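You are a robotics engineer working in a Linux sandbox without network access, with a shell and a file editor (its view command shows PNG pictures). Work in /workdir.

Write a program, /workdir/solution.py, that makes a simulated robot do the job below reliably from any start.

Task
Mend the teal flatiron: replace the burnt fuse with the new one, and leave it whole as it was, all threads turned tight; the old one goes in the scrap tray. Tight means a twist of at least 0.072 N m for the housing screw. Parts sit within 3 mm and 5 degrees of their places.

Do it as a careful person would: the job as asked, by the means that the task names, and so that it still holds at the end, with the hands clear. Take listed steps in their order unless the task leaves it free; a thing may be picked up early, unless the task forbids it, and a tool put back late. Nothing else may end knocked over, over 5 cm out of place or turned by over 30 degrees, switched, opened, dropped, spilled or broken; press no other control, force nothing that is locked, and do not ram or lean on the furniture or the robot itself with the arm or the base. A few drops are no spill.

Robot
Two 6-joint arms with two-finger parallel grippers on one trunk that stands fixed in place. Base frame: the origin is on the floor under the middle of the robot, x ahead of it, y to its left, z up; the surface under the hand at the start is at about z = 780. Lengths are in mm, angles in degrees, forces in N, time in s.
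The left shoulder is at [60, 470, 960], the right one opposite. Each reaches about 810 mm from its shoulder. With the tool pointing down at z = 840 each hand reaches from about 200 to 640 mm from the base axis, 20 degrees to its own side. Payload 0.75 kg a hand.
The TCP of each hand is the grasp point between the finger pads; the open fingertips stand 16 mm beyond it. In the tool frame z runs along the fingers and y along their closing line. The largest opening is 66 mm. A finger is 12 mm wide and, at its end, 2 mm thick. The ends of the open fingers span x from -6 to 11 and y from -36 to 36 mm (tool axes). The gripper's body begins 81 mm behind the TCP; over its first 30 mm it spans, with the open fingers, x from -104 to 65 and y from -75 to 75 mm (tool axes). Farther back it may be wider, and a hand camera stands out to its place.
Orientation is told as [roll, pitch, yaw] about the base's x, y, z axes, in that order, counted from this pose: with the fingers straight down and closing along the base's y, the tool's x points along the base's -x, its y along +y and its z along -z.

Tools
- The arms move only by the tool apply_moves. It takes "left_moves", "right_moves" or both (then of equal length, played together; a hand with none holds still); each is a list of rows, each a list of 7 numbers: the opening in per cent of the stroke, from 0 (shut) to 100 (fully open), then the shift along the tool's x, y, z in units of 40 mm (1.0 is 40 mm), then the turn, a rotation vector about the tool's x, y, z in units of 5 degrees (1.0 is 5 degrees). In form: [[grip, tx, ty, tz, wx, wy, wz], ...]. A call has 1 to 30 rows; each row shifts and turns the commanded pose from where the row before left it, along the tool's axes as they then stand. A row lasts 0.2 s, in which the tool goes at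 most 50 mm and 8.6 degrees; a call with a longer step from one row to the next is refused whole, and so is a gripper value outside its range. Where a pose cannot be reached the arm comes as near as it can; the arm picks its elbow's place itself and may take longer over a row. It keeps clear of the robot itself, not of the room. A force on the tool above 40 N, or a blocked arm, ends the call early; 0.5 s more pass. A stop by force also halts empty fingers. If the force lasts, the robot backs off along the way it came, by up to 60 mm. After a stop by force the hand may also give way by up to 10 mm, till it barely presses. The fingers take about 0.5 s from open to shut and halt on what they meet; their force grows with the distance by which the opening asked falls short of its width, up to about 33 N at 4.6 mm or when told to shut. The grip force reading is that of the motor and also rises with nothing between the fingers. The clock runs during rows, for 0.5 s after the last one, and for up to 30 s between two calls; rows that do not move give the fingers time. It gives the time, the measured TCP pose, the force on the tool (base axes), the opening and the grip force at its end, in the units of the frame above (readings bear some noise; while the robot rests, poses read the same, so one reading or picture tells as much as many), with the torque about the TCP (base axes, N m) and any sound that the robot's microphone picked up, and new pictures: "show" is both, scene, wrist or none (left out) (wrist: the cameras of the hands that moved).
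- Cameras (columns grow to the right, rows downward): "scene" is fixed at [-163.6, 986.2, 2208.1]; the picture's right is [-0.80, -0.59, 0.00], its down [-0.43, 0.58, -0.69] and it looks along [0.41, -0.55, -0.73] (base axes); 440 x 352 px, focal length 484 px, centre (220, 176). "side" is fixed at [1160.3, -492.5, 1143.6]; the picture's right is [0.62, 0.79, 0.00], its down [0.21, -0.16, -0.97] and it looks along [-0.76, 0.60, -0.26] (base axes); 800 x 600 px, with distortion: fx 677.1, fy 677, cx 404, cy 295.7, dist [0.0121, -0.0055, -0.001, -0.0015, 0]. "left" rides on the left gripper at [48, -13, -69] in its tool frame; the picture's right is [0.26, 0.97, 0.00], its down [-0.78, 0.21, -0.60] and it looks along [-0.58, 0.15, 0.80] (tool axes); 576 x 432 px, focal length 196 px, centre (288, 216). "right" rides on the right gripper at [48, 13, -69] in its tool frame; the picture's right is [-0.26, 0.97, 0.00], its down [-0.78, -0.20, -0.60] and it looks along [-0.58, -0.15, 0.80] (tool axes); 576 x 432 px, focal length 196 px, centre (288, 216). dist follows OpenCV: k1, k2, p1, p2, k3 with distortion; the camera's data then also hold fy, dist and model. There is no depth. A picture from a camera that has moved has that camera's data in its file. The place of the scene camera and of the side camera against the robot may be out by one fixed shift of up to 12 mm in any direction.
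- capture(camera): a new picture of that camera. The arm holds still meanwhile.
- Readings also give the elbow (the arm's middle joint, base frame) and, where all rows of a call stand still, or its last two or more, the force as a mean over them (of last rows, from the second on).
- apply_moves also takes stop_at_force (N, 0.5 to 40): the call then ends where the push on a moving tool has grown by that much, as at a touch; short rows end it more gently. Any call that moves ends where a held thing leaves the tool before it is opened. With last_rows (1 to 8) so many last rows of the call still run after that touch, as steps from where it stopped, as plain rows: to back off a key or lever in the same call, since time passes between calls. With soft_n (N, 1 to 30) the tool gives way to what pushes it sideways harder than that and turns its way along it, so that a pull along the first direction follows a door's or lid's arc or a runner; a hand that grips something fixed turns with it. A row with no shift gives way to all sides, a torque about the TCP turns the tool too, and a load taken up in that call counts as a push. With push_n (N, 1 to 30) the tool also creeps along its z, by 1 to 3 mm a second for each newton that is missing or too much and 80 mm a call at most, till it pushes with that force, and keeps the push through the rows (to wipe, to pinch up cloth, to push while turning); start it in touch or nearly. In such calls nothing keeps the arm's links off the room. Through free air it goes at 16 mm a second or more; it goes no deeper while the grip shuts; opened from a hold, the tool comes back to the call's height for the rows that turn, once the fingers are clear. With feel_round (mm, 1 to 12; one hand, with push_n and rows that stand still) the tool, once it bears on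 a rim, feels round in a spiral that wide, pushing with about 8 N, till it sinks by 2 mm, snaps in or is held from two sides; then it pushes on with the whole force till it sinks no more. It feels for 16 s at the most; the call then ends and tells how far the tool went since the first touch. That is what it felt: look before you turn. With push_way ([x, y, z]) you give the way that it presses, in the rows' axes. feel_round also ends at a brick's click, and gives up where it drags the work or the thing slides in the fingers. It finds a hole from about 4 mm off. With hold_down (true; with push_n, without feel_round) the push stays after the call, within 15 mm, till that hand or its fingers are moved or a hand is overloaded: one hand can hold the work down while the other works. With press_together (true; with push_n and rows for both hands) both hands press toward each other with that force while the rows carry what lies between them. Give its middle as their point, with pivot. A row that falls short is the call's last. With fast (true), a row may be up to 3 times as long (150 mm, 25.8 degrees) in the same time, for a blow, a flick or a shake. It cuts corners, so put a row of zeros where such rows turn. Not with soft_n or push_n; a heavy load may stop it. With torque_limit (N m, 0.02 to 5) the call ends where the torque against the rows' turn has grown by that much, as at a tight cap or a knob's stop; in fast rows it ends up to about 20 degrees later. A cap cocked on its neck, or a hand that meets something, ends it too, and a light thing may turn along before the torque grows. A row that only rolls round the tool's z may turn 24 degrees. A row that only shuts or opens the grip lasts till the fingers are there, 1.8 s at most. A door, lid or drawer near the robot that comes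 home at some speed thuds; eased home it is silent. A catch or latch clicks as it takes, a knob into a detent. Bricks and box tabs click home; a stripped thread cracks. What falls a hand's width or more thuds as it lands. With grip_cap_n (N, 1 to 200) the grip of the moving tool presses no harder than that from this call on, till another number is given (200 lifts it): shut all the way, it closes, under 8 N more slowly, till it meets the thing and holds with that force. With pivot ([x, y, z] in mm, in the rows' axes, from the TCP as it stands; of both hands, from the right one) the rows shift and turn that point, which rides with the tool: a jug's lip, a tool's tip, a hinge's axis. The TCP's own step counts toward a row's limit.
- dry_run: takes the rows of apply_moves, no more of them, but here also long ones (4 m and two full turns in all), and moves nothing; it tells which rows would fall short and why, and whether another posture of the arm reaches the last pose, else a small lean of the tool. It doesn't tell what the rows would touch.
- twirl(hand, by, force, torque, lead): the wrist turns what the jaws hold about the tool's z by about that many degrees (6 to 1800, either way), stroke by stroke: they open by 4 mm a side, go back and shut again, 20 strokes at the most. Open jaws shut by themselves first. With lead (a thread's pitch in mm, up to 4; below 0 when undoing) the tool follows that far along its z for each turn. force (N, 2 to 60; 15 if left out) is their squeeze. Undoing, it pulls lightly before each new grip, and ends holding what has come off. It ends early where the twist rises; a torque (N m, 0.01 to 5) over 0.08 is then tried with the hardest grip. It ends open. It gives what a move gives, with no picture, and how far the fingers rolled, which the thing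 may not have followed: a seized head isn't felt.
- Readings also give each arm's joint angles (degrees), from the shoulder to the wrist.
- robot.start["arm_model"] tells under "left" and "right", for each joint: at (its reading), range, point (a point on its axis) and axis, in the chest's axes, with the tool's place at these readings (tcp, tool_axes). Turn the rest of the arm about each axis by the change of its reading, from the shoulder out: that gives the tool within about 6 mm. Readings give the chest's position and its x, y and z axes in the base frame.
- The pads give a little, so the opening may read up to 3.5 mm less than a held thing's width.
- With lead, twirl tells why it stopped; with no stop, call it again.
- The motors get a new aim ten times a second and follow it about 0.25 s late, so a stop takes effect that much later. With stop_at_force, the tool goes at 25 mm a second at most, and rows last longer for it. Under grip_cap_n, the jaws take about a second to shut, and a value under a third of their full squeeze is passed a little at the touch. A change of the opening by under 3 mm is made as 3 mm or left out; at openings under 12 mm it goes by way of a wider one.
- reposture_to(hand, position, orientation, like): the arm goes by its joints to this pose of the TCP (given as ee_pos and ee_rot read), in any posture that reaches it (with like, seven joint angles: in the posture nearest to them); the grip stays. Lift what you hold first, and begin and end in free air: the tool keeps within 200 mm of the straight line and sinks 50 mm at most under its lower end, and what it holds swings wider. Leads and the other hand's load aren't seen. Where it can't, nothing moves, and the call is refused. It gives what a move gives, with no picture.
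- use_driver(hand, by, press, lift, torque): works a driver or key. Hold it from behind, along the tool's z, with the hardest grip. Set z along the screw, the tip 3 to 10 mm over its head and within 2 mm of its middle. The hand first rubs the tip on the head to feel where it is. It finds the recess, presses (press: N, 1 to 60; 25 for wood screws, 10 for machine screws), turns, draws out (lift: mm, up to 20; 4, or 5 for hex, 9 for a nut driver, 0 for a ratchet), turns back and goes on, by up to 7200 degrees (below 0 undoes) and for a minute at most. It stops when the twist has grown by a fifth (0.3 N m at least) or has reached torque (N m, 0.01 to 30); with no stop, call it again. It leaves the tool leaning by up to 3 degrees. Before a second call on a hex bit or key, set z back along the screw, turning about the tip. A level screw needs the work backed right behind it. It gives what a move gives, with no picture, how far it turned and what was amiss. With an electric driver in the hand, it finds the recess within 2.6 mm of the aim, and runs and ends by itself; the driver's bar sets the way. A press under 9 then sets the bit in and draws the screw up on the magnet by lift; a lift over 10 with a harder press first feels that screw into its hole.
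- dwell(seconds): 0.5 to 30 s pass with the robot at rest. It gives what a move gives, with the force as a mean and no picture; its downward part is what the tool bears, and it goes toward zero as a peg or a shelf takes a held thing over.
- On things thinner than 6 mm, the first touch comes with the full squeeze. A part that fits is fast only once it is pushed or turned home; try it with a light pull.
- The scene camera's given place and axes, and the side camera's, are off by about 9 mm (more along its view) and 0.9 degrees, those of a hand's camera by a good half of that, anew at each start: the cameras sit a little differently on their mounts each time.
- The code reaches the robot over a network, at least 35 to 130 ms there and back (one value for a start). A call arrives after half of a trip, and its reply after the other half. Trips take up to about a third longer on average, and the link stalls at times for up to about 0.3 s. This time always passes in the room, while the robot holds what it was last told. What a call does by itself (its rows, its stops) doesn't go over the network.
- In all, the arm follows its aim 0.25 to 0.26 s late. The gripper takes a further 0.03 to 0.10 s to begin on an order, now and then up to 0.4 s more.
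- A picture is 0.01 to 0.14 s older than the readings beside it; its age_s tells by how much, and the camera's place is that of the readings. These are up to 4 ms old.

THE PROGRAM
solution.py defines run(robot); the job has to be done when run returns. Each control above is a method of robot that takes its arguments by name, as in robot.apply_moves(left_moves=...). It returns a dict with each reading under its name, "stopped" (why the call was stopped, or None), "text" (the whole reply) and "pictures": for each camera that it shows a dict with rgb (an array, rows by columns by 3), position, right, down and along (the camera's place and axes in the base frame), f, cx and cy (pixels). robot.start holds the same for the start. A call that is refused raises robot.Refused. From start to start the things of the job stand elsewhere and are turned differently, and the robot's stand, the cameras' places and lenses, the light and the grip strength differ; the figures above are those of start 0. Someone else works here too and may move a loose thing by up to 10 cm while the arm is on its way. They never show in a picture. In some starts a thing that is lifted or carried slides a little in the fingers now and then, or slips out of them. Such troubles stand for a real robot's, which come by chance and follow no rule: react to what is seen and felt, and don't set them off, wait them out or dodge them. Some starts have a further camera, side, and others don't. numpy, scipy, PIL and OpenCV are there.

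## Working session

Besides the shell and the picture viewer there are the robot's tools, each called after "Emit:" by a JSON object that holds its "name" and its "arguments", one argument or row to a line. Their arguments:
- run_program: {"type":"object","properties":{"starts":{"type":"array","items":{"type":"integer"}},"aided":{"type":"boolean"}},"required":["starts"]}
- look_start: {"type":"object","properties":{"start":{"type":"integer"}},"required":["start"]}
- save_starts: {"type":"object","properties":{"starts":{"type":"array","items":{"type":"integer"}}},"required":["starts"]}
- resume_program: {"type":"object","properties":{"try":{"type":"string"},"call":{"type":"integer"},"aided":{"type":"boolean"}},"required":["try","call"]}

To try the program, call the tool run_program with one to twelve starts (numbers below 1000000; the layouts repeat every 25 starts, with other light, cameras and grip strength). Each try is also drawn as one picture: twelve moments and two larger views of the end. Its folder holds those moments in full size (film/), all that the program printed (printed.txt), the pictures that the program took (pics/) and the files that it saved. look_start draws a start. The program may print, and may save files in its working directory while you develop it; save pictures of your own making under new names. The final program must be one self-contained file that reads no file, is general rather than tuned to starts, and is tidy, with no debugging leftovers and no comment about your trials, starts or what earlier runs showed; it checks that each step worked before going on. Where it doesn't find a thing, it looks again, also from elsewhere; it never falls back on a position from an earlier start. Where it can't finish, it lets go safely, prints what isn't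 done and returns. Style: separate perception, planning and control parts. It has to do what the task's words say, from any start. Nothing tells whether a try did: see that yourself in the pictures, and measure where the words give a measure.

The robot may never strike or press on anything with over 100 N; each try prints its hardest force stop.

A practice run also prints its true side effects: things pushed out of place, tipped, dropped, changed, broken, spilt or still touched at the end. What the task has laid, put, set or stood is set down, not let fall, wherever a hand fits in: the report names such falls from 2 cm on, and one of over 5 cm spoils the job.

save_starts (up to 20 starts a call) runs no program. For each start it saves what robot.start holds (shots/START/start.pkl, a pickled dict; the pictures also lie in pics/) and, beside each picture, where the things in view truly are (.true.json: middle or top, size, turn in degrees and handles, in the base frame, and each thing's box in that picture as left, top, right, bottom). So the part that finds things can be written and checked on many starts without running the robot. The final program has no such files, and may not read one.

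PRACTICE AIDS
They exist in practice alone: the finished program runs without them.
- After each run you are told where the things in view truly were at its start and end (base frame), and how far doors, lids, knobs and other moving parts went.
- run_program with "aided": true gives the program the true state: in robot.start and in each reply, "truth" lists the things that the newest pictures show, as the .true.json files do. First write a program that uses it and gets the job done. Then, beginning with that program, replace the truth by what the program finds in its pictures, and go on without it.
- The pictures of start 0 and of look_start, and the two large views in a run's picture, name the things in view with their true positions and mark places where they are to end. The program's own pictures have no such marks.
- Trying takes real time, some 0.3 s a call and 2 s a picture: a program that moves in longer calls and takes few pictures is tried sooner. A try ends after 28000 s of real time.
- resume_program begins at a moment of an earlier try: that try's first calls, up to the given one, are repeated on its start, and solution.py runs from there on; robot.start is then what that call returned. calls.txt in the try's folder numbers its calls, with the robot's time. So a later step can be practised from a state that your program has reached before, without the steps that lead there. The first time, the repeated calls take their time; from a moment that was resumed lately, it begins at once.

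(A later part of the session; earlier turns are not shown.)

```bash
cd /workdir; cat src/d_plan.py src/e_arm.py
```

```text
PAD_X, TIP_Z = 3.4, 16.7
TIP_CORNERS = box((-1.5, 8.4), (0,), (TIP_Z,))
FARTHEST = 596.0

# Where the pads go on a part: the point between them, how far past the TCP that lies, the headings
# that the tool's x may take, the width read when it is held and the opening to come with.
Hold = namedtuple("Hold", "touch depth headings width opening")
Grip = namedtuple("Grip", "arm pose hold lean rotation")
Move = namedtuple("Move", "grip pose")
Stance = namedtuple("Stance", "arm end lean toward swing")


class Part(Thing):
    """A part of the iron, and how it is handled.

    way_out: the shifts by which it leaves its seat. mouth: the height over the seat at which it first
    meets its guides. snap: the push that takes it home. turns: the turns at which it fits.
    """

    def __init__(self, name, shapes, holds, way_out, mouth, snap=0, turns=(0,)):
        super().__init__(shapes, np.eye(4))
        self.name, self.holds, self.way_out = name, holds, np.array(way_out, float)
        self.mouth, self.snap, self.turns = mouth, snap, turns

    def seats(self, iron_pose):
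        return [moved(iron_pose, self.middle, np.array([0, 0, 0, 0, 0, angle])) for angle in self.turns]


def iron_parts():
    fuse_holds = [Hold((FUSE_X, 0, 20.5), 13, (0, 180), 35.0, 48), Hold((FUSE_X, 0, 20.5), 13, (90, -90), 11.5, 27)]
    parts = [
        Part("heel rest", [HEEL], [Hold((np.mean(HEEL_FACES), 0, 96), 2, (90, -90), 13.5, 27)],
             [(0, 0, 25), (-14, 0, 42)], 20, snap=21),
        Part("housing", [HOUSING], [Hold((-17, 0, 123), 0, (0, 180), 29.5, 46)], [(0, 0, 54)], 42),
        Part("tank", [TANK], [Hold((-18, side * 32, 51.5), 10.5, (0, 180), 32.5, 45) for side in (1, -1)],
             [(0, 0, 40)], 15),
        Part("skirt", [SKIRT], [Hold((-18, 0, 38.5), 10.5, (0, 180), 27.3, 42)], [(0, 0, 62)], 32),
        Part("burnt fuse", [BURNT_FUSE], fuse_holds, [(0, 0, 30)], 3, turns=(0, 180)),
        Part("new fuse", [NEW_FUSE], fuse_holds, [(0, 0, 30)], 3, snap=17, turns=(0, 180)),
        Part("needle", [NEEDLE], [Hold((NEEDLE_X, 0, 74), 10, (0, 30, -30), 21.5, 36)], [(0, 0, 25)], 3, snap=16)]
    return {part.name: part for part in parts}


def aimed(point, distance, lean, toward, roll=0.0):
    """The tool pointing at a point from a distance; it leans toward a heading, which its x takes too."""
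    rotation = turn([0, 0, toward + 180]) @ TOOL_DOWN @ turn([0, -lean, 0]) @ turn([0, 0, roll])
    return frame(point, rotation) @ frame((0, 0, -distance))


def hand_of(tool, gap):
    return fingers_of(tool, gap) + [Thing([PALM], tool)]


def clearance(movers, obstacles, enough=40.0):
    """The least distance between two sets of things, below zero where they overlap."""
    least = enough
    for mover, obstacle in itertools.product(movers, obstacles):
        for one, other in ((mover, obstacle), (obstacle, mover)):
            points = apply(inverse(other.pose) @ one.pose, np.vstack([shape.skin for shape in one.shapes]))
            for shape in other.shapes:
                close = points[((points > shape.low - enough) & (points < shape.high + enough)).all(1)]
                for solid in shape.solids if len(close) else ():
                    least = min(least, (close @ solid.planes[:, :3].T + solid.planes[:, 3]).max(1).min())
    return least


def reachable(arm, pose, farthest=FARTHEST):
    if not 230 < arm.calibration.stretch(pose) <= farthest:
        return False
    q = arm.calibration.joints(pose)
    return bool((q > arm.chain.low + 7).all() and (q < arm.chain.high - 7).all() and q[4] > 12)


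def within_reach(arm, pose):
    """A pose drawn toward the shoulder as far as the arm needs."""
    inward = unit((arm.chain.shoulder - pose[:3, 3]) * (1, 1, 0))
    for _ in range(100):
        if arm.calibration.stretch(pose) <= FARTHEST:
            break
        pose = shifted(pose, 4 * inward)
    return pose


def bearing(arm, point):
    """The heading from a point to the arm's shoulder."""
    way = arm.chain.shoulder - point
    return np.degrees(np.arctan2(way[1], way[0]))


def rest_pose(arm):
    return aimed(arm.chain.shoulder * (1, 1.05, 1) + (250, 0, 120), 0, 0, 180)


def stance_pose(stance, iron_pose, height, roll, along):
    """The tool with its fingertips a height over the deck and the screw so far along its x."""
    tool = aimed((0, 0, 0), 0, stance.lean, stance.toward)
    spot = apply(tool, (along, 0, TIP_Z))
    shift = SCREWS[stance.end] - spot[0], -spot[1], DECK + height - apply(tool, TIP_CORNERS)[:, 2].min()
    return iron_pose @ shifted(tool, shift) @ frame(rotation=turn([0, 0, roll]))


class Planner:
    """Chooses arms, grips, places and ways from what is known of the bench."""

    LEANS = (0, 8, 14, 20, 26, 32, -10, -20)
    LIFT = np.array([[0.0, 0.0, 50.0]])

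    def __init__(self, bench, arms):
        self.bench, self.arms = bench, arms

    def obstacles(self, *left_out):
        return self.bench.others(*left_out) + [Thing([BACKDROP], self.bench.board.pose)]

    def overhead(self, *left_out):
        """What a travelling hand keeps clear of."""
        return self.obstacles(*left_out) + [Thing([ODDS_AND_ENDS], self.bench.board.pose)]

    def nearest_first(self, point):
        return sorted(self.arms, key=lambda arm: np.linalg.norm(point - arm.chain.shoulder))

    # Ways and viewpoints

    def route(self, arm, goal, held=None, grip_pose=None):
        """Joint angles along a clear way to a pose, or None."""
        obstacles, start = self.overhead(held), arm.pose

        def room(q):
            tool = arm.calibration.tool(q)
            load = [held.at(tool @ inverse(grip_pose))] if held else []
            return clearance(hand_of(tool, max(arm.gap, arm.opening)) + load, obstacles, 22), tool[:3, 3]

        def straight(a, b):
            count = int(np.linalg.norm(offset(a, b)) / 22) + 1
            return [arm.calibration.joints(blend(a, b, (k + 1) / count)) for k in range(count)]

        ends = [room(arm.q), room(arm.calibration.joints(goal))]
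        top = max(start[2, 3], goal[2, 3])
        for level in (0, top, top + 25, top + 50, top + 80, top + 120, top + 170):
            over = [within_reach(arm, raised(pose, level - pose[2, 3])) if level else pose for pose in (start, goal)]
            first, last = (arm.calibration.joints(pose) for pose in over)
            count = int(max(np.abs(last - first).max() / 7, np.abs(last - first)[:3].max() / 3)) + 1
            path = (straight(start, over[0]) + list(np.linspace(first, last, count + 1)[1:]) + straight(over[1], goal))
            if all(free >= min([20] + [end - 1.5 + 0.15 * np.linalg.norm(place - at) for end, at in ends])
                   for free, place in map(room, path)):
                return path
        return None

    def overview(self, arm, point, distances=(240, 180, 300), turned=0):
        """A pose from which the arm's camera sees the surroundings of a point, or None."""
        for lean, distance in itertools.product((0, 15, 30, 45), distances):
            pose = aimed(point, distance, lean, bearing(arm, point) + turned)
            if reachable(arm, pose, 585) and clearance(hand_of(pose, 66), self.overhead()) > 30:
                return pose
        return None

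    def vantage(self, arm, thing, tool, opening):
        """Of some poses over a working pose, the one whose picture will tell a thing's place best."""
        best = None
        for rise in (45, 80, 120, 170):
            pose = within_reach(arm, raised(tool, rise))
            if reachable(arm, pose) and clearance(hand_of(pose, opening), self.obstacles()) > 4:
                view = View(arm.picture, arm.calibration, arm.calibration.joints(pose), opening)
                outline = Outline(view, thing, self.bench.others(thing) + [self.bench.board] + view.fingers)
                doubt = outline.doubt(thing, Bench.LYING)
                cost = doubt[0] + doubt[1] + np.radians(doubt[5]) * thing.size / 3 + 0.002 * rise
                cost += len(outline.points) < thing.fewest_edges
                if best is None or cost < best[0]:
                    best = cost, pose

    def calibration_poses(self, arm, count):
        """Views of the iron that between them tell the most of the arm's errors, in a short round."""
        calibration, options = arm.calibration, []
        steps = np.diag(calibration.SPREAD) * 0.01
        for x, distance, lean, aside, roll in itertools.product((-70, 50), (150, 240), (0, 20, 38), (-50, 0, 50),
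                                                                (-85, 0, 85)):
            point = apply(self.bench.iron.pose, (x, 0, 55))
            pose = aimed(point, distance, lean, bearing(arm, point) + aside, roll)
            if reachable(arm, pose, 585) and clearance(hand_of(pose, 66), self.overhead(), 45) >= 45:
                q = calibration.joints(pose)
                change = [offset(calibration.camera(q), calibration.camera(q, calibration.values + s)) for s in steps]
                options.append((pose, q, np.transpose(change) / 0.01 / np.array([[1.0]] * 3 + [[0.3]] * 3)))
        covariance, chosen = np.eye(len(steps)), []
        while options and len(chosen) < count:
            gains = [np.linalg.slogdet(np.eye(6) + change @ covariance @ change.T)[1] for _, _, change in options]
            chosen.append(options.pop(int(np.argmax(gains))))
            covariance = np.linalg.inv(np.linalg.inv(covariance) + chosen[-1][2].T @ chosen[-1][2])
        poses, q = [], arm.q
        while chosen:
            pose, q, _ = chosen.pop(int(np.argmin([np.abs(option[1] - q).max() for option in chosen])))
            poses.append(pose)
        return poses

    # Grips

    def can_hold(self, grip, part, pose, way, obstacles):
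        """Whether the arm can hold a part by a grip where it lies, and along the shifts of a way."""
        tool = pose @ grip.pose
        if not all(reachable(grip.arm, shifted(tool, shift)) for shift in list(way[::-1]) + [np.zeros(3)]):
            return False
        *fingers, palm = hand_of(tool, grip.hold.opening)
        return (clearance(fingers, obstacles, 5) > -1 and clearance([palm], obstacles + [part.at(pose)], 10) > 5
                and apply(tool, PALM.corners)[:, 2].min() > self.bench.board.pose[2, 3] + 38)

    def way_out(self, part):
        return part.way_out @ self.bench.iron.pose[:3, :3].T

    def grips(self, part, pose, way, obstacles):
        """The grips that serve for a part at a pose, the most upright first."""
        arms = self.nearest_first(apply(pose, part.middle))
        for hold, lean, arm in itertools.product(part.holds, self.LEANS, arms):
            for toward in hold.headings:
                tool = aimed(hold.touch, hold.depth, lean, toward) @ frame((-PAD_X, 0, 0))
                grip = Grip(arm, tool, hold, lean, tool[:3, :3])
                if self.can_hold(grip, part, pose, way, obstacles):
                    yield grip

    def without(self, part):
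        """The obstacles to handling a part: all but itself, the tray, and what sits on it in the iron."""
        iron, shapes = self.bench.iron, self.bench.iron.shapes
        below = shapes[:shapes.index(part.shapes[0])] if part.shapes[0] in shapes else shapes
        return [Thing(below, iron.pose)] + [thing for thing in self.obstacles(iron, part) if TRAY not in thing.shapes]

    def first_grips(self, part):
        """The grips by which a part can be taken from where it is now."""
        seated = part not in self.bench.loose
        pose, way = (self.bench.iron.pose, self.way_out(part)) if seated else (part.pose, self.LIFT)
        grips = list(self.grips(part, pose, way, self.without(part)))
        return sorted(grips, key=lambda grip: self.LEANS.index(grip.lean) + 2.5 * (grip.hold.width < 12))

    def stance(self, end):
        """How to stand over a screw: as upright as reach and the handle allow, with the widest swing."""
        iron = self.bench.iron
        outward = 0 if end == "nose" else 180
        obstacles = self.obstacles(iron) + [Thing([HANDLE, NEEDLE], iron.pose)]
        options = itertools.product((0, 6, 12, 16, 20, 23, 27, 31, 35), (22.5, 18, 14),
                                    (0, 12, -12, 22, -22, 32, -32, 40, -40, 50, -50))
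        for lean, swing, aside in sorted(options, key=lambda o: o[0] - 0.9 * o[1] + 0.05 * abs(o[2])):
            for arm in self.nearest_first(apply(iron.pose, (SCREWS[end], 0, 0))):
                stance = Stance(arm, end, lean, outward + aside, min(swing, 29 - 0.4 * lean))
                poses = [stance_pose(stance, iron.pose, 0, side * stance.swing, 4.5) for side in (1, -1)]
                if all(reachable(arm, raised(pose, 20)) and clearance(hand_of(pose, 14), obstacles, 10) > 4.3
                       for pose in poses):
                    return stance
        return None

    # Places

    def spots(self, part, taken, margin=11):
        """Poses at which a part can stand on the bare board, the snuggest first."""
        chart = self.bench.map
        free = chart.bare.copy()
        for thing in taken:
            free &= ~chart.covered(thing, 3)
        centre = np.array(free.shape) // 2
        origin = apply(self.bench.board.pose, chart.cells[tuple(centre)])
        found = []
        for yaw in heading(self.bench.board.pose) + np.arange(0, 360, 30):
            thing = part.at(self.bench.laid(part, origin, yaw))

            def count(cells, width, beyond):
                stamp = chart.covered(thing, width).astype(np.float32)
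                padded = np.pad(cells.astype(np.float32), np.c_[centre, free.shape - centre - 1], constant_values=beyond)
                return cv2.matchTemplate(padded, stamp, cv2.TM_CCORR)

            fits = (count(~free, margin, 0) < 0.5) & (count(free & False, 2, 1) < 0.5)
            room = count(free, 50, 0)
            found += [(room[i, j], yaw, apply(self.bench.board.pose, chart.cells[i, j]))
                      for i, j in 2 * np.argwhere(fits[::2, ::2])]
        return [self.bench.laid(part, place, yaw) for _, yaw, place in sorted(found, key=lambda spot: spot[0])]

    def parking(self, parts, later=()):
        """A grip and a spot for the first of some parts, such that the others find room too; or None."""
        jobs = [(part, self.first_grips(part)) for part in parts]
        hands = [thing for part in list(parts) + list(later) for grip in self.first_grips(part)[:1]
                 for thing in hand_of((part if part in self.bench.loose else self.bench.iron).pose @ grip.pose, 50)]
        order = sorted(range(len(jobs)), key=lambda k: -jobs[k][0].size)
        budget = [60]

        def arrange(moves, parked, used):
            if len(moves) == len(jobs):
                return moves
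            part, grips = jobs[order[len(moves)]]
            budget[0] -= 1
            spots = self.spots(part, self.bench.others(part) + parked)
            obstacles = self.obstacles(part) + parked
            for grip in grips[:8]:
                tried = []
                for pose in spots:
                    if budget[0] < 0 or len(tried) == 3:
                        break
                    if (all(np.linalg.norm(offset(pose, other)) > 45 for other in tried)
                            and self.can_hold(grip, part, pose, self.LIFT, obstacles)
                            and clearance(used, [part.at(pose)], 20) > 12):
                        tried.append(pose)
                        plan = arrange(moves + [Move(grip, pose)], parked + [part.at(pose)],
                                       used + hand_of(pose @ grip.pose, 50))
                        if plan:
                            return plan
            return None

        plan = arrange([], [], hands)
        if plan is None and len(parts) > 1:
            return self.parking(parts[:-1], later)
        return plan and plan[order.index(0)]

    def carry(self, part, goals, way):
        """The move that takes a part to one of some goals, or else to where another grip can take it on."""
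        obstacles, grips = self.without(part), self.first_grips(part)
        for grip, goal in itertools.product(grips, goals):
            if self.can_hold(grip, part, goal, way, obstacles):
                return Move(grip, goal), True
        onward = sorted((grip for goal in goals[::max(len(goals) // 4, 1)]
                         for grip in self.grips(part, goal, way, obstacles)),
                        key=lambda grip: self.LEANS.index(grip.lean) + 2.5 * (grip.hold.width < 12))
        spots = self.spots(part, self.bench.others(part), 22)[::-1]
        obstacles = self.obstacles(part)
        for most in (2, 6, 40):
            for pose in spots:
                if any(self.can_hold(grip, part, pose, self.LIFT, obstacles) for grip in onward[:most]):
                    for grip in grips[:most]:
                        if self.can_hold(grip, part, pose, self.LIFT, obstacles):
                            return Move(grip, pose), False
        return None, False


class Mishap(Exception):
    """A step did not work out. It may at another try, after a new look."""


class Stuck(Exception):
    """The job cannot go on."""


class Arm:
    """One arm, moved in true poses, with the joints' friction made up for."""

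    LEADS = np.array([[0.12, -0.2, 0.1, 0.1, 0.25, 0.15], [-0.14, -0.4, -0.7, -0.15, -0.4, -0.2]])
    JUMP = np.array([0.04, 0.1, 0.15, 0.12, 0.12, 0.15])
    SHOULDER_LOAD = -2.1
    STRAIGHTEST = 4.0
    STROKE = 66.0

    def __init__(self, robot, side):
        self.robot, self.side = robot, side
        start = robot.start
        self.chain = Chain(start["arm_model"][side], np.array(start["chest position"]).round())
        self.sounds = ""
        self.take(start)
        self.picture = start["pictures"][side]
        axes = np.array([self.picture["right"], self.picture["down"], self.picture["along"]]).T
        camera = frame(self.picture["position"], Rotation.from_matrix(axes).as_matrix())
        self.calibration = Calibration(self.chain, inverse(self.read_pose) @ camera)
        self.gains = np.ones(3)
        self.command = self.q.copy()
        self.opening = min(self.gap, self.STROKE)

    def take(self, reply):
        """Keeps the readings of a reply."""
        self.reply = reply
        self.read_pose = pose_of_reading(reply[self.side + "_ee_pos"], reply[self.side + "_ee_rot"])
        q = self.chain.joints_of(reply[self.side + "_joint angles"])
        pose, jacobian = self.chain.forward(q, True)
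        weights = np.array([0.4, 0.4, 0.4, 1, 1, 1])
        system = np.vstack([jacobian * weights[:, None], np.eye(6)])
        self.q = q + np.linalg.lstsq(system, np.r_[offset(pose, self.read_pose) * weights, np.zeros(6)], rcond=None)[0]
        self.force = np.array(reply.get(self.side + "_mean force", reply[self.side + "_force"]))
        self.gap = reply[self.side + "_finger_gap"]
        self.sounds += "".join(line for line in reply["text"].splitlines() if "heard" in line)

    @property
    def pose(self):
        return self.calibration.tool(self.q)

    def view(self):
        self.picture = self.robot.capture(camera=self.side)["pictures"][self.side]
        view = View(self.picture, self.calibration, self.q.copy(), self.gap)
        view.develop(self.gains)
        return view

    def lead(self, q, direction):
        """How far each command has to run ahead of its joint to move it in the given direction."""
        lead = np.where(direction > 0, self.LEADS[0], self.LEADS[1])
        if direction[1] < 0:
            lead[1] += self.SHOULDER_LOAD * np.hypot(*(self.chain.forward(q)[:2, 3] - self.chain.shoulder[:2])) / 500
        return lead

    def resync(self):
        """Makes the robot's commanded pose the one kept here, with no joint pulling."""
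        self.command = self.q + (self.lead(self.q, -np.ones(6)) + self.LEADS[0]) / 2
        pose = self.chain.forward(self.command)
        angles = Rotation.from_matrix(pose[:3, :3] @ TOOL_DOWN).as_euler("xyz", degrees=True)
        try:
            self.take(self.robot.reposture_to(hand=self.side, position=pose[:3, 3].tolist(),
                                              orientation=angles.tolist(), like=self.reply[self.side + "_joint angles"]))
        except self.robot.Refused:
            self.command = self.q.copy()

    def send(self, rows, **options):
        """Sends rows of opening (mm), shift (mm) and turn (degrees). Returns why the robot stopped early, or None."""
        rows = (np.array(rows, float) / np.r_[self.STROKE / 100, 40, 40, 40, 5, 5, 5]).round(7).tolist()
        for first in range(0, len(rows), 30):
            self.take(self.robot.apply_moves(**{self.side + "_moves": rows[first:first + 30]}, **options))
            if self.reply["stopped"]:
                self.command = self.q.copy()
                return self.reply["stopped"]
        return None

    def play(self, commands, rest=1, **options):
        """Sends joint commands, one a row, and some rows at rest."""
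        poses = [self.chain.forward(self.command)]
        for command in commands:
            self.command = command.copy()
            self.command[2] = max(command[2], self.chain.crank + self.STRAIGHTEST)
            last, pose = poses[-1], self.chain.forward(self.command)
            gap = offset(last, pose)
            pieces = int(max(np.linalg.norm(gap[:3]) / 48, np.linalg.norm(gap[3:]) / 8.4)) + 1
            poses += [blend(last, pose, (i + 1) / pieces) for i in range(pieces)]
        steps = [inverse(a) @ b for a, b in zip(poses, poses[1:])] + [np.eye(4)] * rest
        return self.send([np.r_[self.opening, step[:3, 3], turn_of(step)] for step in steps], **options)

    def follow(self, path):
        """Moves through joint angles, one set a row."""
        commands, lead, turned_at = [], self.command - self.q, self.q.copy()
        for q in path:
            moving = np.abs(q - turned_at) > 0.06
            lead = np.where(moving, self.lead(q, q - turned_at), lead)
            turned_at = np.where(moving, q, turned_at)
            commands.append(q + lead)
        return self.play(commands)

    def line(self, target, step=20.0):
        """Moves straight to a pose, by so many mm a row."""
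        start = self.pose
        gap = offset(start, target)
        count = int(max(np.linalg.norm(gap[:3]) / step, np.linalg.norm(gap[3:]) / 7.0)) + 1
        return self.follow([self.calibration.joints(blend(start, target, (i + 1) / count)) for i in range(count)])

    def nudge(self, target, tolerance=(0.5, 0.5, 1.0)):
        """One correction toward a pose, by those joints that help more than their stick-slip harms."""
        scale = 1 / np.r_[tolerance, 0.9, 0.9, 0.6]
        error = offset(self.pose, target) * scale
        jacobian = self.chain.forward(self.q, True)[1] * scale[:, None]
        best = None
        for used in itertools.product((True, False), repeat=6):
            used = np.array(used)
            change = np.zeros(6)
            change[used] = np.linalg.lstsq(jacobian[:, used], error, rcond=None)[0]
            cost = np.sum((jacobian @ change - error) ** 2) + np.sum((jacobian[:, used] * self.JUMP[used]) ** 2) * 0.5
            if used.any() and (best is None or cost < best[0]):
                best = cost, change, used
        _, change, used = best
        wanted = self.q + change + self.lead(self.q, change) - np.sign(change) * self.JUMP
        further = self.command + change * 0.8
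        command = np.where(change > 0, np.maximum(wanted, further), np.minimum(wanted, further))
        return self.play([np.where(used, command, self.command)])

    def settle(self, target, tolerance=(0.5, 0.5, 1.5), tries=6):
        """Corrects the pose until the readings show it within the tolerance (mm along x, y, z)."""
        for _ in range(tries):
            if (np.abs(offset(self.pose, target)) < np.r_[tolerance, 0.9, 0.9, 0.6]).all() or self.force[2] > 12:
                break
            self.nudge(target, tolerance)

    def shift(self, way, rest=1):
        """Moves the command by a vector, without a look at where the tool is."""
        change = np.linalg.solve(self.chain.forward(self.q, True)[1], np.r_[way, 0, 0, 0])
        return self.play([self.command + change], rest)

    def relax(self):
        """Puts the command where friction holds every joint still."""
        self.play([self.q + (self.lead(self.q, -np.ones(6)) + self.LEADS[0]) / 2], rest=0)

    def sink(self, target, beyond=0.0, step=3.0, bearing=5.0):
        """Goes down to a pose, or beyond it, in short steps and well centred, until the hand bears on something.

        Returns the height over the pose at which it ends, and whether it bears.
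        """
        forces = []
        for _ in range(60):
            height = self.pose[2, 3] - target[2, 3]
            if height < 0.7 - beyond:
                break
            stopped = self.nudge(raised(target, max(height - step, -beyond)))
            forces.append(self.force[2])
            if stopped or forces[-1] > min(np.median(forces[:3]), 2.0) + bearing:
                return self.pose[2, 3] - target[2, 3], True
        return self.pose[2, 3] - target[2, 3], False

    def grip(self, opening, rest=2):
        self.opening = opening
        return self.play([], rest)

    def press(self, force):
        """Pushes straight down for a moment. The command is not known after that, until a resync."""
        self.send([np.r_[self.opening, np.zeros(6)]] * 8, push_n=force, push_way=(-self.pose[2, :3]).tolist())
        self.command = self.q.copy()

    def strokes(self, count, angle, opening, **options):
        """Opens, rolls back, shuts and rolls on by an angle, so many times; ends shut."""
        def rows(grip, roll):
            pieces = max(2, int(np.ceil(abs(roll) / 23)))
            return [[grip, 0, 0, 0, 0, 0, share] for share in [0] + [roll / pieces] * pieces + [0]]
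        self.opening = 0.0
        return self.send((rows(opening, -angle) + rows(0, angle)) * count, **options)
```

```bash
cd /workdir; cat src/f_job.py
```

```text
class Job:
    """The steps of the repair."""

    TRIES = 5
    PITCH, FREE_RISE = 0.8, 5.0

    def __init__(self, robot):
        self.arms = [Arm(robot, side) for side in ("left", "right")]
        self.parts = iron_parts()
        whole = [SOLEPLATE, BURNT_FUSE, SKIRT, TANK, HOUSING, *HEADS.values(), NEEDLE, HEEL]
        self.bench = Bench(Thing(whole, frame((430, 60, 790))))
        self.iron, self.tray = self.bench.iron, Thing([TRAY], np.eye(4))
        self.planner = Planner(self.bench, self.arms)
        self.at_work = list(self.arms)
        self.held = self.grip = None

    def steps(self):
        heel, housing, tank, skirt, old, new, needle = self.parts.values()
        return [
            ("find the iron, the new fuse and the scrap tray", self.survey),
            ("take the heel rest off", lambda: self.take_off(heel, [housing, tank, skirt])),
            ("undo the rear screw", lambda: self.undo("rear")),
            ("undo the nose screw", lambda: self.undo("nose")),
            ("free the needle", lambda: self.free_needle(needle)),
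            ("take the housing off", lambda: self.take_off(housing, [tank, skirt])),
            ("take the tank off", lambda: self.take_off(tank, [skirt])),
            ("take the skirt off", lambda: self.take_off(skirt, [])),
            ("put the burnt fuse in the scrap tray", lambda: self.scrap(old)),
            ("fit the new fuse", lambda: self.put_on(new)),
            ("put the skirt on", lambda: self.put_on(skirt)),
            ("put the tank on", lambda: self.put_on(tank)),
            ("put the housing on", lambda: self.put_on(housing)),
            ("turn the nose screw tight", lambda: self.do_up("nose")),
            ("turn the rear screw tight", lambda: self.do_up("rear")),
            ("push the needle home", lambda: self.seat_needle(needle)),
            ("put the heel rest on", lambda: self.put_on(heel))]

    def run(self):
        steps = self.steps()
        try:
            while steps:
                self.attempt(steps[0][1])
                steps.pop(0)
        except (Stuck, self.arms[0].robot.Refused) as trouble:
            print("Stopped:", trouble)
            print("Not done:", "; ".join(name for name, _ in steps))
        try:
            self.let_go()
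            self.use(None)
        except (Mishap, Stuck) as trouble:
            print("The hands are not at rest:", trouble)

    def attempt(self, step):
        for tries_left in range(self.TRIES)[::-1]:
            try:
                self.let_go()
                return step()
            except Mishap as mishap:
                if not tries_left:
                    raise Stuck(mishap)

    # Moving

    def use(self, arm):
        """Sends every other arm to rest."""
        for other in [other for other in self.at_work if other is not arm]:
            self.travel(other, rest_pose(other))
            self.at_work.remove(other)
        if arm and arm not in self.at_work:
            self.at_work.append(arm)

    def travel(self, arm, goal):
        carrying = self.held and self.grip.arm is arm
        path = self.planner.route(arm, goal, *((self.held, self.grip.pose) if carrying else ()))
        if path is None:
            raise Mishap("no clear way for the %s hand" % arm.side)
        self.check(arm, arm.follow(path))

    def check(self, arm, stopped=None):
        """Makes sure that a move went through and that what is carried is still there."""
        if self.held and self.grip.arm is arm:
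            self.held.pose = arm.pose @ inverse(self.grip.pose)
            if arm.gap < self.grip.hold.width - 4:
                self.lost()
        if stopped:
            arm.resync()
            raise Mishap(stopped)

    def lost(self):
        part, arm = self.held, self.grip.arm
        self.held = None
        part.pose = self.bench.laid(part, part.place, heading(part.pose))
        arm.resync()
        raise Mishap("the %s slipped from the fingers" % part.name)

    def back_off(self, arm, height=45):
        self.check(arm, arm.line(within_reach(arm, raised(arm.pose, height)), 12))

    # Looking

    def look(self, arm, pose=None):
        if pose is not None:
            self.use(arm)
            self.travel(arm, pose)
        view = arm.view()
        arm.gains = arm.gains * view.balance(self.bench.board, self.bench.others())
        self.bench.map.update(view, self.bench.others())
        return view

    def overviews(self, points):
        """Views from above of one point after another."""
        for point, turned in points:
            for arm in self.planner.nearest_first(point):
                pose = self.planner.overview(arm, point, turned=turned)
                if pose is not None:
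                    arm.opening = arm.STROKE
                    yield self.look(arm, pose)
                    break

    def search(self, thing, near=None):
        """Looks for a thing round a place and then all over the board."""
        spots = [apply(self.bench.board.pose, (x, -60, 0)) for x in (-120, -270, 30, 170, 300)]
        points = [(point, turned) for turned in (0, 70, -70) for point in ([] if near is None else [near])]
        points += [(point, turned) for turned in (0, 70) for point in spots]
        for (point, _), view in ((entry, view) for entry in points for view in self.overviews([entry])):
            probe = thing.pose
            thing.pose = self.bench.laid(thing, point, heading(probe))
            if self.bench.seek(thing, [view], 170):
                return
            thing.pose = probe
        raise Stuck("a thing of the job is nowhere to be seen")

    def locate(self, thing, arm, tool, opening):
        """Looks at a thing from over the pose at which the hand is to work on it."""
        before, arm.opening = thing.pose, opening
        pose = self.planner.vantage(arm, thing, tool, opening)
        if pose is None:
            raise Mishap("no place to look from")
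        view = self.look(arm, pose)
        if not (self.bench.confirm(thing, [view]) or self.bench.seek(thing, [view], 40, range(-24, 25, 8))):
            self.search(thing, thing.place)
            raise Mishap("a thing was not where it had been")
        if np.linalg.norm(thing.place - apply(before, thing.middle)) > 9 or abs(offset(before, thing.pose)[5]) > 7:
            raise Mishap("a thing has moved")

    def survey(self):
        for arm in self.arms:
            arm.resync()
        self.find_iron()
        views = [view for arm in self.at_work + [arm for arm in self.arms if arm not in self.at_work]
                 for view in self.calibrate(arm)]
        self.bench.map.bare[:] = False
        for view in views:
            self.bench.map.update(view, [self.iron])
        self.bench.loose = []
        for thing in (self.tray, self.parts["new fuse"]):
            self.search(thing)
            self.bench.loose.append(thing)

    def find_iron(self):
        for x, y in ((430, 90), (430, -90), (450, 300), (450, -300), (560, 120), (560, -120), (300, 0)):
            point = np.array([x, y, 800.0])
            arm = self.planner.nearest_first(point)[0]
            self.use(arm)
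            self.iron.pose = self.bench.board.pose = frame((x, y, 790))
            for radius in (220, 70):
                pose = within_reach(arm, aimed(point, 270, 22, bearing(arm, point)))
                self.check(arm, arm.line(pose, 30))
                if not self.bench.seek(self.iron, [arm.view()], radius, spread=Bench.UNSURE):
                    break
                point = self.iron.place * (1, 1, 0) + (0, 0, 800)
                self.iron.pose = self.bench.laid(self.iron, point, heading(self.iron.pose))
            else:
                self.bench.board.pose = self.iron.pose
                return
        raise Stuck("the iron is nowhere to be seen")

    def calibrate(self, arm):
        """Learns an arm's errors from views of the iron, the board and its own fingers."""
        first = not any(other.calibration.values.any() for other in self.arms)
        board, iron, views, found = self.bench.board, self.iron, [], []
        free = (15, 15, 8, 0.01, 0.01, 4) if first else (0.01,) * 6
        for k, pose in enumerate(self.planner.calibration_poses(arm, 8)):
            arm.opening = (66.0, 36.0, 66.0, 16.0)[k % 4]
            view, known = self.look(arm, pose), iron.pose
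            if self.bench.seek(iron, [view], 50, (-6, 0, 6), Bench.UNSURE):
                views.append(view)
                found += self.bench.sighting(iron, [view], Bench.UNSURE, reaches=(3, 2)).outlines
                iron.pose = known
                calibrate(arm.calibration, [found], [], [iron], [free], 30)
                calibrate(arm.calibration, [found], [], [iron], [free], 3)
                board.pose = iron.pose if first else board.pose
        if len(views) < 5:
            raise Mishap("too few views of the iron")
        for reach, finger_reach in ((8, 14), (6, 10), (4, 6), (3, 4), (2, 3), (2, 2)):
            outlines = [[Outline(view, thing, [other] + view.fingers).search(reach) for view in views]
                        for thing, other in ((iron, board), (board, iron))]
            fingers = [(Outline(view, view.fingers[k], [view.fingers[1 - k]]).search(finger_reach), k)
                       for view in views for k in (0, 1)]
            calibrate(arm.calibration, outlines, fingers, [iron, board], [free, free], 0.5 * finger_reach)
            if first:
                board.pose = raised(board.pose, iron.pose[2, 3] - board.pose[2, 3])
        if self.bench.sighting(iron, views, (0.01,) * 6, reaches=(2,)).quality < 0.6:
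            raise Mishap("the views of the iron do not agree")
        return views

    # Taking and putting

    def pick(self, part, grip):
        """Grips a part where it lies or sits and lifts it clear."""
        arm, hold, seated = grip.arm, grip.hold, part not in self.bench.loose
        thing = self.iron if seated else part
        self.locate(thing, arm, thing.pose @ grip.pose, hold.opening)
        tool = thing.pose @ grip.pose
        self.close_on(arm, tool, hold)
        way = self.planner.way_out(part) if seated else self.planner.LIFT
        if seated:
            part.pose = self.iron.pose
            self.iron.shapes = [shape for shape in self.iron.shapes if shape not in part.shapes]
            self.bench.loose.append(part)
        self.held, self.grip = part, grip
        start = arm.pose
        for shift in way:
            self.check(arm, arm.line(shifted(start, shift), 4 if seated else 8))

    def close_on(self, arm, tool, hold):
        self.check(arm, arm.line(raised(tool, 30)))
        self.check(arm, arm.line(raised(tool, 18), 6))
        arm.settle(raised(tool, 18), (0.7, 0.7, 3))
        height, _ = arm.sink(tool, step=6)
        if height < 2.5:
            arm.settle(tool, (0.5, 0.5, 1.2), 4)
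            arm.grip(0, 3)
            if abs(arm.gap - hold.width) < 2.5:
                return
            arm.grip(hold.opening)
        self.back_off(arm)
        raise Mishap("the fingers did not get hold")

    def weigh_up(self):
        """Measures how the held part lies in the fingers. Returns the view."""
        part, grip = self.held, self.grip
        self.check(grip.arm)
        view = self.look(grip.arm)
        closing = np.abs(grip.pose[:3, 1])
        spread = np.r_[3 - 2.3 * closing, 2 + 4 * closing]
        for scale, reaches in ((1, (8, 5, 3, 2)), (2.5, (20, 14, 9, 5, 3, 2))):
            seen = self.bench.sighting(part, [view], spread * scale, reaches=reaches, pivot=np.array(grip.hold.touch))
            if seen.quality > 0.5:
                part.pose = seen.pose
                self.grip = grip._replace(pose=inverse(seen.pose) @ view.tool)
                break
        return view

    def release(self):
        """Opens the fingers, draws the hand up and leaves the part where the hand had it."""
        part, grip, arm = self.held, self.grip, self.grip.arm
        self.check(arm)
        self.held = None
        arm.grip(grip.hold.opening, 3)
        arm.shift((0, 0, 12), 0)
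        arm.resync()
        self.back_off(arm, 33)

    def set_down(self, pose):
        """Stands the held part at a pose on the board or in the tray."""
        part, arm = self.held, self.grip.arm
        self.travel(arm, within_reach(arm, raised(pose, 48) @ self.grip.pose))
        self.weigh_up()
        tool = self.tool_for(pose)
        self.check(arm, arm.line(raised(tool, 16), 8))
        height, _ = arm.sink(tool, beyond=2.0, step=5, bearing=4)
        if height > 7:
            self.back_off(arm)
            raise Mishap("the spot for the %s is taken" % part.name)
        grip = self.grip
        self.release()
        part.pose = pose
        self.locate(part, arm, tool, grip.hold.opening)

    def tool_for(self, pose):
        """The tool's pose that brings the held part to a pose, or to its place if the arm cannot turn it so."""
        tool = pose @ self.grip.pose
        if reachable(self.grip.arm, raised(tool, 15), 604):
            return tool
        touch = np.array(self.grip.hold.touch)
        return pose @ frame(touch) @ frame(rotation=self.grip.rotation) @ frame(-apply(inverse(self.grip.pose), touch))

    def let_go(self):
        """Stands what the hand still holds on the nearest free spot."""
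        if self.held:
            part, grip = self.held, self.grip
            self.back_off(grip.arm, 20)
            spots = self.planner.spots(part, self.bench.others(part))
            for pose in sorted(spots, key=lambda spot: np.linalg.norm(offset(part.pose, spot))):
                if self.planner.can_hold(grip, part, pose, self.planner.LIFT, self.planner.obstacles(part)):
                    return self.set_down(pose)
            raise Stuck("no room to set the %s down" % part.name)

    def take_off(self, part, next_parts):
        if part in self.bench.loose:
            grip = self.any_grip(part)
            return self.locate(part, grip.arm, part.pose @ grip.pose, grip.hold.opening)
        later = [self.parts["burnt fuse"], self.parts["new fuse"]]
        move = self.planner.parking([part] + next_parts, later)
        if move:
            list(self.overviews([(apply(move.pose, part.middle), 0)]))
            move = self.planner.parking([part] + next_parts, later)
        if not move:
            list(self.overviews([(apply(self.bench.board.pose, (x, -60, 0)), 0) for x in (-250, 0, 250)]))
            raise Mishap("no room for the " + part.name)
        self.pick(part, move.grip)
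        self.set_down(move.pose)

    def any_grip(self, part):
        grips = self.planner.first_grips(part)
        if not grips:
            raise Stuck("the %s is out of reach" % part.name)
        return grips[0]

    def bring(self, part, goals, way):
        """Gets a part into a grip that reaches one of its goals, by way of the board if need be."""
        for _ in range(3):
            move, direct = self.planner.carry(part, goals, way)
            if move is None:
                raise Mishap("no grip takes the %s to its place" % part.name)
            self.pick(part, move.grip)
            if direct:
                return move.pose
            self.set_down(move.pose)
        raise Mishap("the %s does not get within reach" % part.name)

    def scrap(self, fuse):
        for view in self.overviews([(self.tray.place, 0)]):
            if not self.bench.confirm(self.tray, [view], (8, 8, 0.7, 0.3, 0.3, 6)):
                self.search(self.tray, self.tray.place)
        floor = self.tray.pose[2, 3] + TRAY_FLOOR
        goals = [self.bench.laid(fuse, self.tray.place, heading(self.tray.pose) + yaw, floor) for yaw in range(0, 360, 30)]
        self.set_down(self.bring(fuse, goals, self.planner.LIFT))

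    def put_on(self, part):
        way = self.planner.way_out(part)
        turned = inverse(self.iron.pose) @ self.bring(part, part.seats(self.iron.pose), way)
        arm = self.grip.arm
        self.travel(arm, shifted(self.iron.pose @ turned, way[-1] + (0, 0, 6)) @ self.grip.pose)
        for aside in spiral(13):
            view = self.weigh_up()
            seen = self.bench.sighting(self.iron, [view], (1.5, 1.5, 0.5, 0.2, 0.2, 1))
            if seen.quality > 0.55 and seen.count > 60:
                self.iron.pose = seen.pose
            tool = self.tool_for(shifted(self.iron.pose @ turned, aside))
            if self.insert(part, tool):
                break
            self.check(arm, arm.line(raised(tool, part.mouth + 8), 5))
        else:
            raise Mishap("the %s does not go in" % part.name)
        opening = self.grip.hold.opening
        self.release()
        self.bench.loose.remove(part)
        self.iron.shapes += part.shapes
        self.iron.pose = self.iron.pose
        self.locate(self.iron, arm, tool, opening)

    def insert(self, part, tool):
        """Lowers the held part into its seat. Returns whether it went home."""
        arm = self.grip.arm
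        over = raised(tool, part.mouth + 5)
        self.check(arm, arm.line(over, 6))
        arm.settle(over, (0.4, 0.4, 2))
        arm.sounds = ""
        height, bears = arm.sink(tool, beyond=4.0, bearing=6)
        self.check(arm)
        if height > 3.5 or not bears:
            return False
        for force in (part.snap, part.snap + 6) if part.snap else ():
            if "snap" not in arm.sounds:
                arm.press(force)
        if part.snap and "snap" not in arm.sounds:
            arm.shift((0, 0, 6))
            arm.resync()
            return False
        return True

    # The needle

    def free_needle(self, needle):
        grip = self.any_grip(needle)
        arm = grip.arm
        self.locate(self.iron, arm, self.iron.pose @ grip.pose, grip.hold.opening)
        tool = self.iron.pose @ grip.pose
        self.close_on(arm, tool, grip.hold)
        arm.line(raised(tool, 8), 2)
        arm.sink(raised(tool, 3))
        arm.grip(grip.hold.opening)
        self.back_off(arm)
        self.iron.shapes = [LOOSE_NEEDLE if shape is NEEDLE else shape for shape in self.iron.shapes]
        self.parts["housing"].shapes = [HOUSING, LOOSE_NEEDLE]

    def seat_needle(self, needle):
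        self.iron.shapes = [NEEDLE if shape is LOOSE_NEEDLE else shape for shape in self.iron.shapes]
        grip = self.any_grip(needle)
        arm = grip.arm
        self.locate(self.iron, arm, self.iron.pose @ grip.pose, 20)
        top = apply(self.iron.pose, (NEEDLE_X, 0, NEEDLE.high[2]))
        tool = frame(top, (self.iron.pose @ grip.pose)[:3, :3]) @ frame((-PAD_X, 0, -TIP_Z))
        arm.opening = 6.0
        self.check(arm, arm.line(raised(tool, 14), 10))
        arm.settle(raised(tool, 14), (0.8, 0.8, 3))
        arm.sounds = ""
        height, _ = arm.sink(tool, beyond=4.0)
        for force in (needle.snap, needle.snap + 6, needle.snap + 12):
            if height < 6 and "snap" not in arm.sounds:
                arm.press(force)
        arm.shift((0, 0, 15), 0)
        arm.resync()
        self.back_off(arm, 30)
        if "snap" not in arm.sounds:
            raise Mishap("the needle does not snap home")

    # The screws

    def stand_over(self, end):
        stance = self.planner.stance(end)
        if stance is None:
            raise Stuck("the %s screw is out of reach" % end)
        arm = stance.arm
        self.locate(self.iron, arm, stance_pose(stance, self.iron.pose, 0, 0, 3), 22)
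        for height in (22, 12):
            self.check(arm, arm.line(stance_pose(stance, self.iron.pose, height, 0, 3), 12))
        self.recheck(arm)
        return stance

    def recheck(self, arm):
        if not self.bench.confirm(self.iron, [self.look(arm)], (1.5, 1.5, 0.4, 0.2, 0.2, 1)):
            self.back_off(arm, 25)
            raise Mishap("the iron is not where it was")

    def ready(self, stance, height, roll, along):
        """Brings the open fingers round the screw's head."""
        arm, tool = stance.arm, stance_pose(stance, self.iron.pose, height, roll, along)
        if arm.pose[2, 3] > tool[2, 3] + 6:
            arm.settle(raised(tool, arm.pose[2, 3] - tool[2, 3]), (0.6, 0.6, 3))
        else:
            self.check(arm, arm.line(raised(tool, 3)))
        if arm.sink(raised(tool, 0.5))[0] > 3:
            self.back_off(arm, 25)
            raise Mishap("the fingers met something over the screw")
        arm.settle(tool, (0.45, 0.45, 0.8), 5)

    def gripped(self, arm):
        return 6 < arm.gap < 10

    def wrench(self, stance, sense, count):
        """Short, strong strokes, with the fingertips borne down on the deck so that they cannot ride up."""
        arm, along, done = stance.arm, 4 + 0.05 * stance.lean, 0
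        for _ in range(2 * count):
            self.ready(stance, 0.8, 12 * sense, along)
            for _ in range(4):
                if arm.force[2] < 3.5:
                    arm.shift((0, 0, -1.5), 0)
            self.check(arm, arm.strokes(2, 24 * sense, 14))
            done += self.gripped(arm)
            arm.grip(14, 1)
            if done == count:
                return
            if done % 2 == 0:
                self.recheck(arm)
        raise Mishap("the fingers do not get the %s screw" % stance.end)

    def spin(self, stance, sense, turns, rise):
        """Long, quick strokes, for so many turns of the fingers, on a screw that stands so far out."""
        arm, done, missed = stance.arm, 0.0, 0
        while done < turns:
            out = np.clip(rise - sense * done * self.PITCH * (1 if sense > 0 else 0.7), 0, self.FREE_RISE)
            self.ready(stance, 1.0 + min(0.5 * out, 1.5), stance.swing * sense, 2.5 + 0.1 * stance.lean)
            arm.relax()
            for _ in range(3):
                self.check(arm, arm.strokes(3, 2 * stance.swing * sense, 14))
                if not self.gripped(arm):
                    missed += 1
                    break
                done += 6 * stance.swing / 360
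            arm.grip(14, 1)
            if missed > 6:
                self.back_off(arm, 25)
                raise Mishap("the fingers do not get the %s screw" % stance.end)
            self.recheck(arm)

    def undo(self, end):
        stance = self.stand_over(end)
        self.iron.shapes = [shape for shape in self.iron.shapes if shape is not HEADS[end]]
        self.wrench(stance, -1, 4)
        self.spin(stance, -1, 8.0, 0.0)
        self.back_off(stance.arm, 25)

    def do_up(self, end):
        stance = self.stand_over(end)
        self.spin(stance, 1, 8.5, self.FREE_RISE)
        self.wrench(stance, 1, 5)
        self.iron.shapes.append(HEADS[end])
        self.back_off(stance.arm, 25)


def spiral(count):
    """Small shifts to try, the nearest first."""
    yield np.zeros(3)
    for k in range(count - 1):
        angle = 2.4 * k
        yield 0.75 * np.sqrt(k) * np.array([np.cos(angle), np.sin(angle), 0])


def run(robot):
    Job(robot).run()
```

```bash
cd /workdir; cat dev/lib.py dev/vis.py dev/mont.py dev/lg.sh dev/mk.sh dev/last.sh; ls shots | head -40; ls shots/5 shots/5/pics; ls runs | tail -5; ls runs/053_start5
```

```text
import sys,pickle,glob,json,os,time
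for _f in sorted(glob.glob('/workdir/src/*.py')): exec(compile(open(_f).read(),_f,'exec'))
np.set_printoptions(precision=1,suppress=True,linewidth=180)
exec(open('/workdir/dev/lib.py').read()); exec(open('/workdir/dev/cal5.py').read())
sys.path.insert(0,'/workdir/dev')
from vt import mont
def cal5(side):
    c=Calibration(Chain(MODEL[side],np.array([0,0,960.])),np.array(CAL[side][0])); c.values=np.array(CAL[side][1]); return c
C5={s:cal5(s) for s in('left','right')}
def pview(f):
    d=pickle.load(open(f,'rb')); v=View(d['pic'],C5[d['side']],d['q'],d['gap']); v.develop(1); v.truth=d['truth']; v.name=f.split('/')[-1][:-4]; v.raw=d['pic']['rgb']; return v
def whole():
    V,X=pickle.load(open('/workdir/data/s5_whole.pkl','rb')); out=[]
    for i,d in enumerate(V):
        side='left' if i<38 else 'right'
        r=d['reading']; best=None
        for s in('left','right'):
            c=C5[s]; q=c.chain.joints_of(r[s+'_joint angles']); rp=pose_of_reading(r[s+'_ee_pos'],r[s+'_ee_rot'])
            pose,J=c.chain.forward(q,True); w=np.array([.4,.4,.4,1,1,1]); q=q+np.linalg.lstsq(np.vstack([J*w[:,None],np.eye(6)]),np.r_[offset(pose,rp)*w,np.zeros(6)],rcond=None)[0]
            e=np.linalg.norm(c.camera(q)[:3,3]-d['c'])
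            if best is None or e<best[0]: best=e,s,q
        e,s,q=best; v=View(d['pic'],C5[s],q,r[s+'_finger_gap']); v.develop(1); v.name=d['name']; v.side=s; v.raw=d['rgb']; v.sfm=frame(d['c'],d['R']); v.truth=None; out.append(v)
    return out
def draw(view,outlines=(),s=2,pose=None,things=(),crop=None,gam=.8,label=''):
    """green: matched, red: unmatched model points"""
    im=cv2.resize(np.clip(view.rgb,0,255).astype(np.uint8),None,fx=s,fy=s,interpolation=cv2.INTER_CUBIC); im=(255*(im/255.)**gam).astype(np.uint8)
    def dot(p,c,r=1):
        if abs(p).max()<3000: cv2.circle(im,(int((p[0]*s-.5)*8),int((p[1]*s-.5)*8)),int(8*r),c,-1,cv2.LINE_AA,3)
    for o,P in outlines:
        u=view.project(apply(P,o.points)); m=o.misses(P)
        for a,b,w,e in zip(u,o.pixels,o.weights,m):
            ok=w>.3 and abs(e)<1.2
            dot(a,(0,255,0) if ok else (255,0,255),.8)
    if crop is not None: im=im[int(crop[1]*s):int(crop[3]*s),int(crop[0]*s):int(crop[2]*s)].copy()
    cv2.putText(im,getattr(view,'name','')+' '+label,(3,12),0,.45,(255,255,0),1,cv2.LINE_AA)
    return im
def render(view,things,step=1):
    px=view.pixel_grid(step); d,c,l,o=cast(view.eye,view.rays(px),things); c=c*l[:,None]
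    w,h=view.size//step
    return c.reshape(w,h,3).transpose(1,0,2).clip(0,255).astype(np.uint8)
def P(x,y,z=792,yaw=90): return frame((x,y,z),turn([0,0,yaw]))
#!/usr/bin/env python3
"""mont.py out scale cols [rot] [crop=l,t,r,b] files..."""
import sys
from PIL import Image, ImageDraw
out,scale,cols=sys.argv[1],float(sys.argv[2]),int(sys.argv[3]); a=sys.argv[4:]
rot=False;crop=None;gam=1
while a[0]=='rot' or a[0].startswith('crop=') or a[0].startswith('gam='):
    if a[0]=='rot': rot=True
    elif a[0].startswith('gam='): gam=float(a[0][4:])
    else: crop=tuple(map(int,a[0][5:].split(',')))
    a=a[1:]
ims=[]
for f in a:
    im=Image.open(f).convert('RGB')
    if crop: im=im.crop(crop)
    if rot: im=im.rotate(180)
    if gam!=1: im=im.point(lambda v:255*(v/255)**gam)
    im=im.resize((int(im.width*scale),int(im.height*scale)),Image.LANCZOS)
    ImageDraw.Draw(im).text((3,3),'/'.join(f.split('/')[-2:])[:-4],fill=(255,255,0))
    ims.append(im)
w=max(i.width for i in ims);h=max(i.height for i in ims)
M=Image.new('RGB',(w*cols,h*((len(ims)+cols-1)//cols)))
for k,i in enumerate(ims): M.paste(i,(w*(k%cols),h*(k//cols)))
M.save(out)
#!/bin/bash
# compact log of a run
sed -e 's/T \[[^]]*\]//' -e 's/\[[0-9.]*, [0-9.]*, [0-9.]*\] \(-\?[0-9.]* [0-9]* \[\)/\1/' -e 's/  */ /g' /workdir/runs/$1*/log.txt | cut -c1-${2:-170}; tail -1 /workdir/runs/$1*/calls.txt
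#!/bin/bash
cd /workdir; cat src/a_geometry.py src/b_calib.py dev/old_control.py dev/x2.py dev/cal5.py $1 > solution.py; python3 -m py_compile solution.py
#!/bin/bash
cd /workdir; ls -d runs/* | tail -1
0
1
10
11
12
13
14
15
16
17
18
19
2
20
21
22
23
24
3
4
5
6
7
8
9
shots/5:
pics
start.pkl

shots/5/pics:
000_left.json
000_left.png
000_left.true.json
000_right.json
000_right.png
000_right.true.json
000_scene.json
000_scene.png
000_scene.true.json
000_side.json
000_side.png
000_side.true.json
049_start5
050_start5
051_start5
052_start5
053_start5
calls.txt
film
film.png
h.pkl
h.png
log.txt
moves.pkl
n0.pkl
n0.png
pics
printed.txt
solution.py
```

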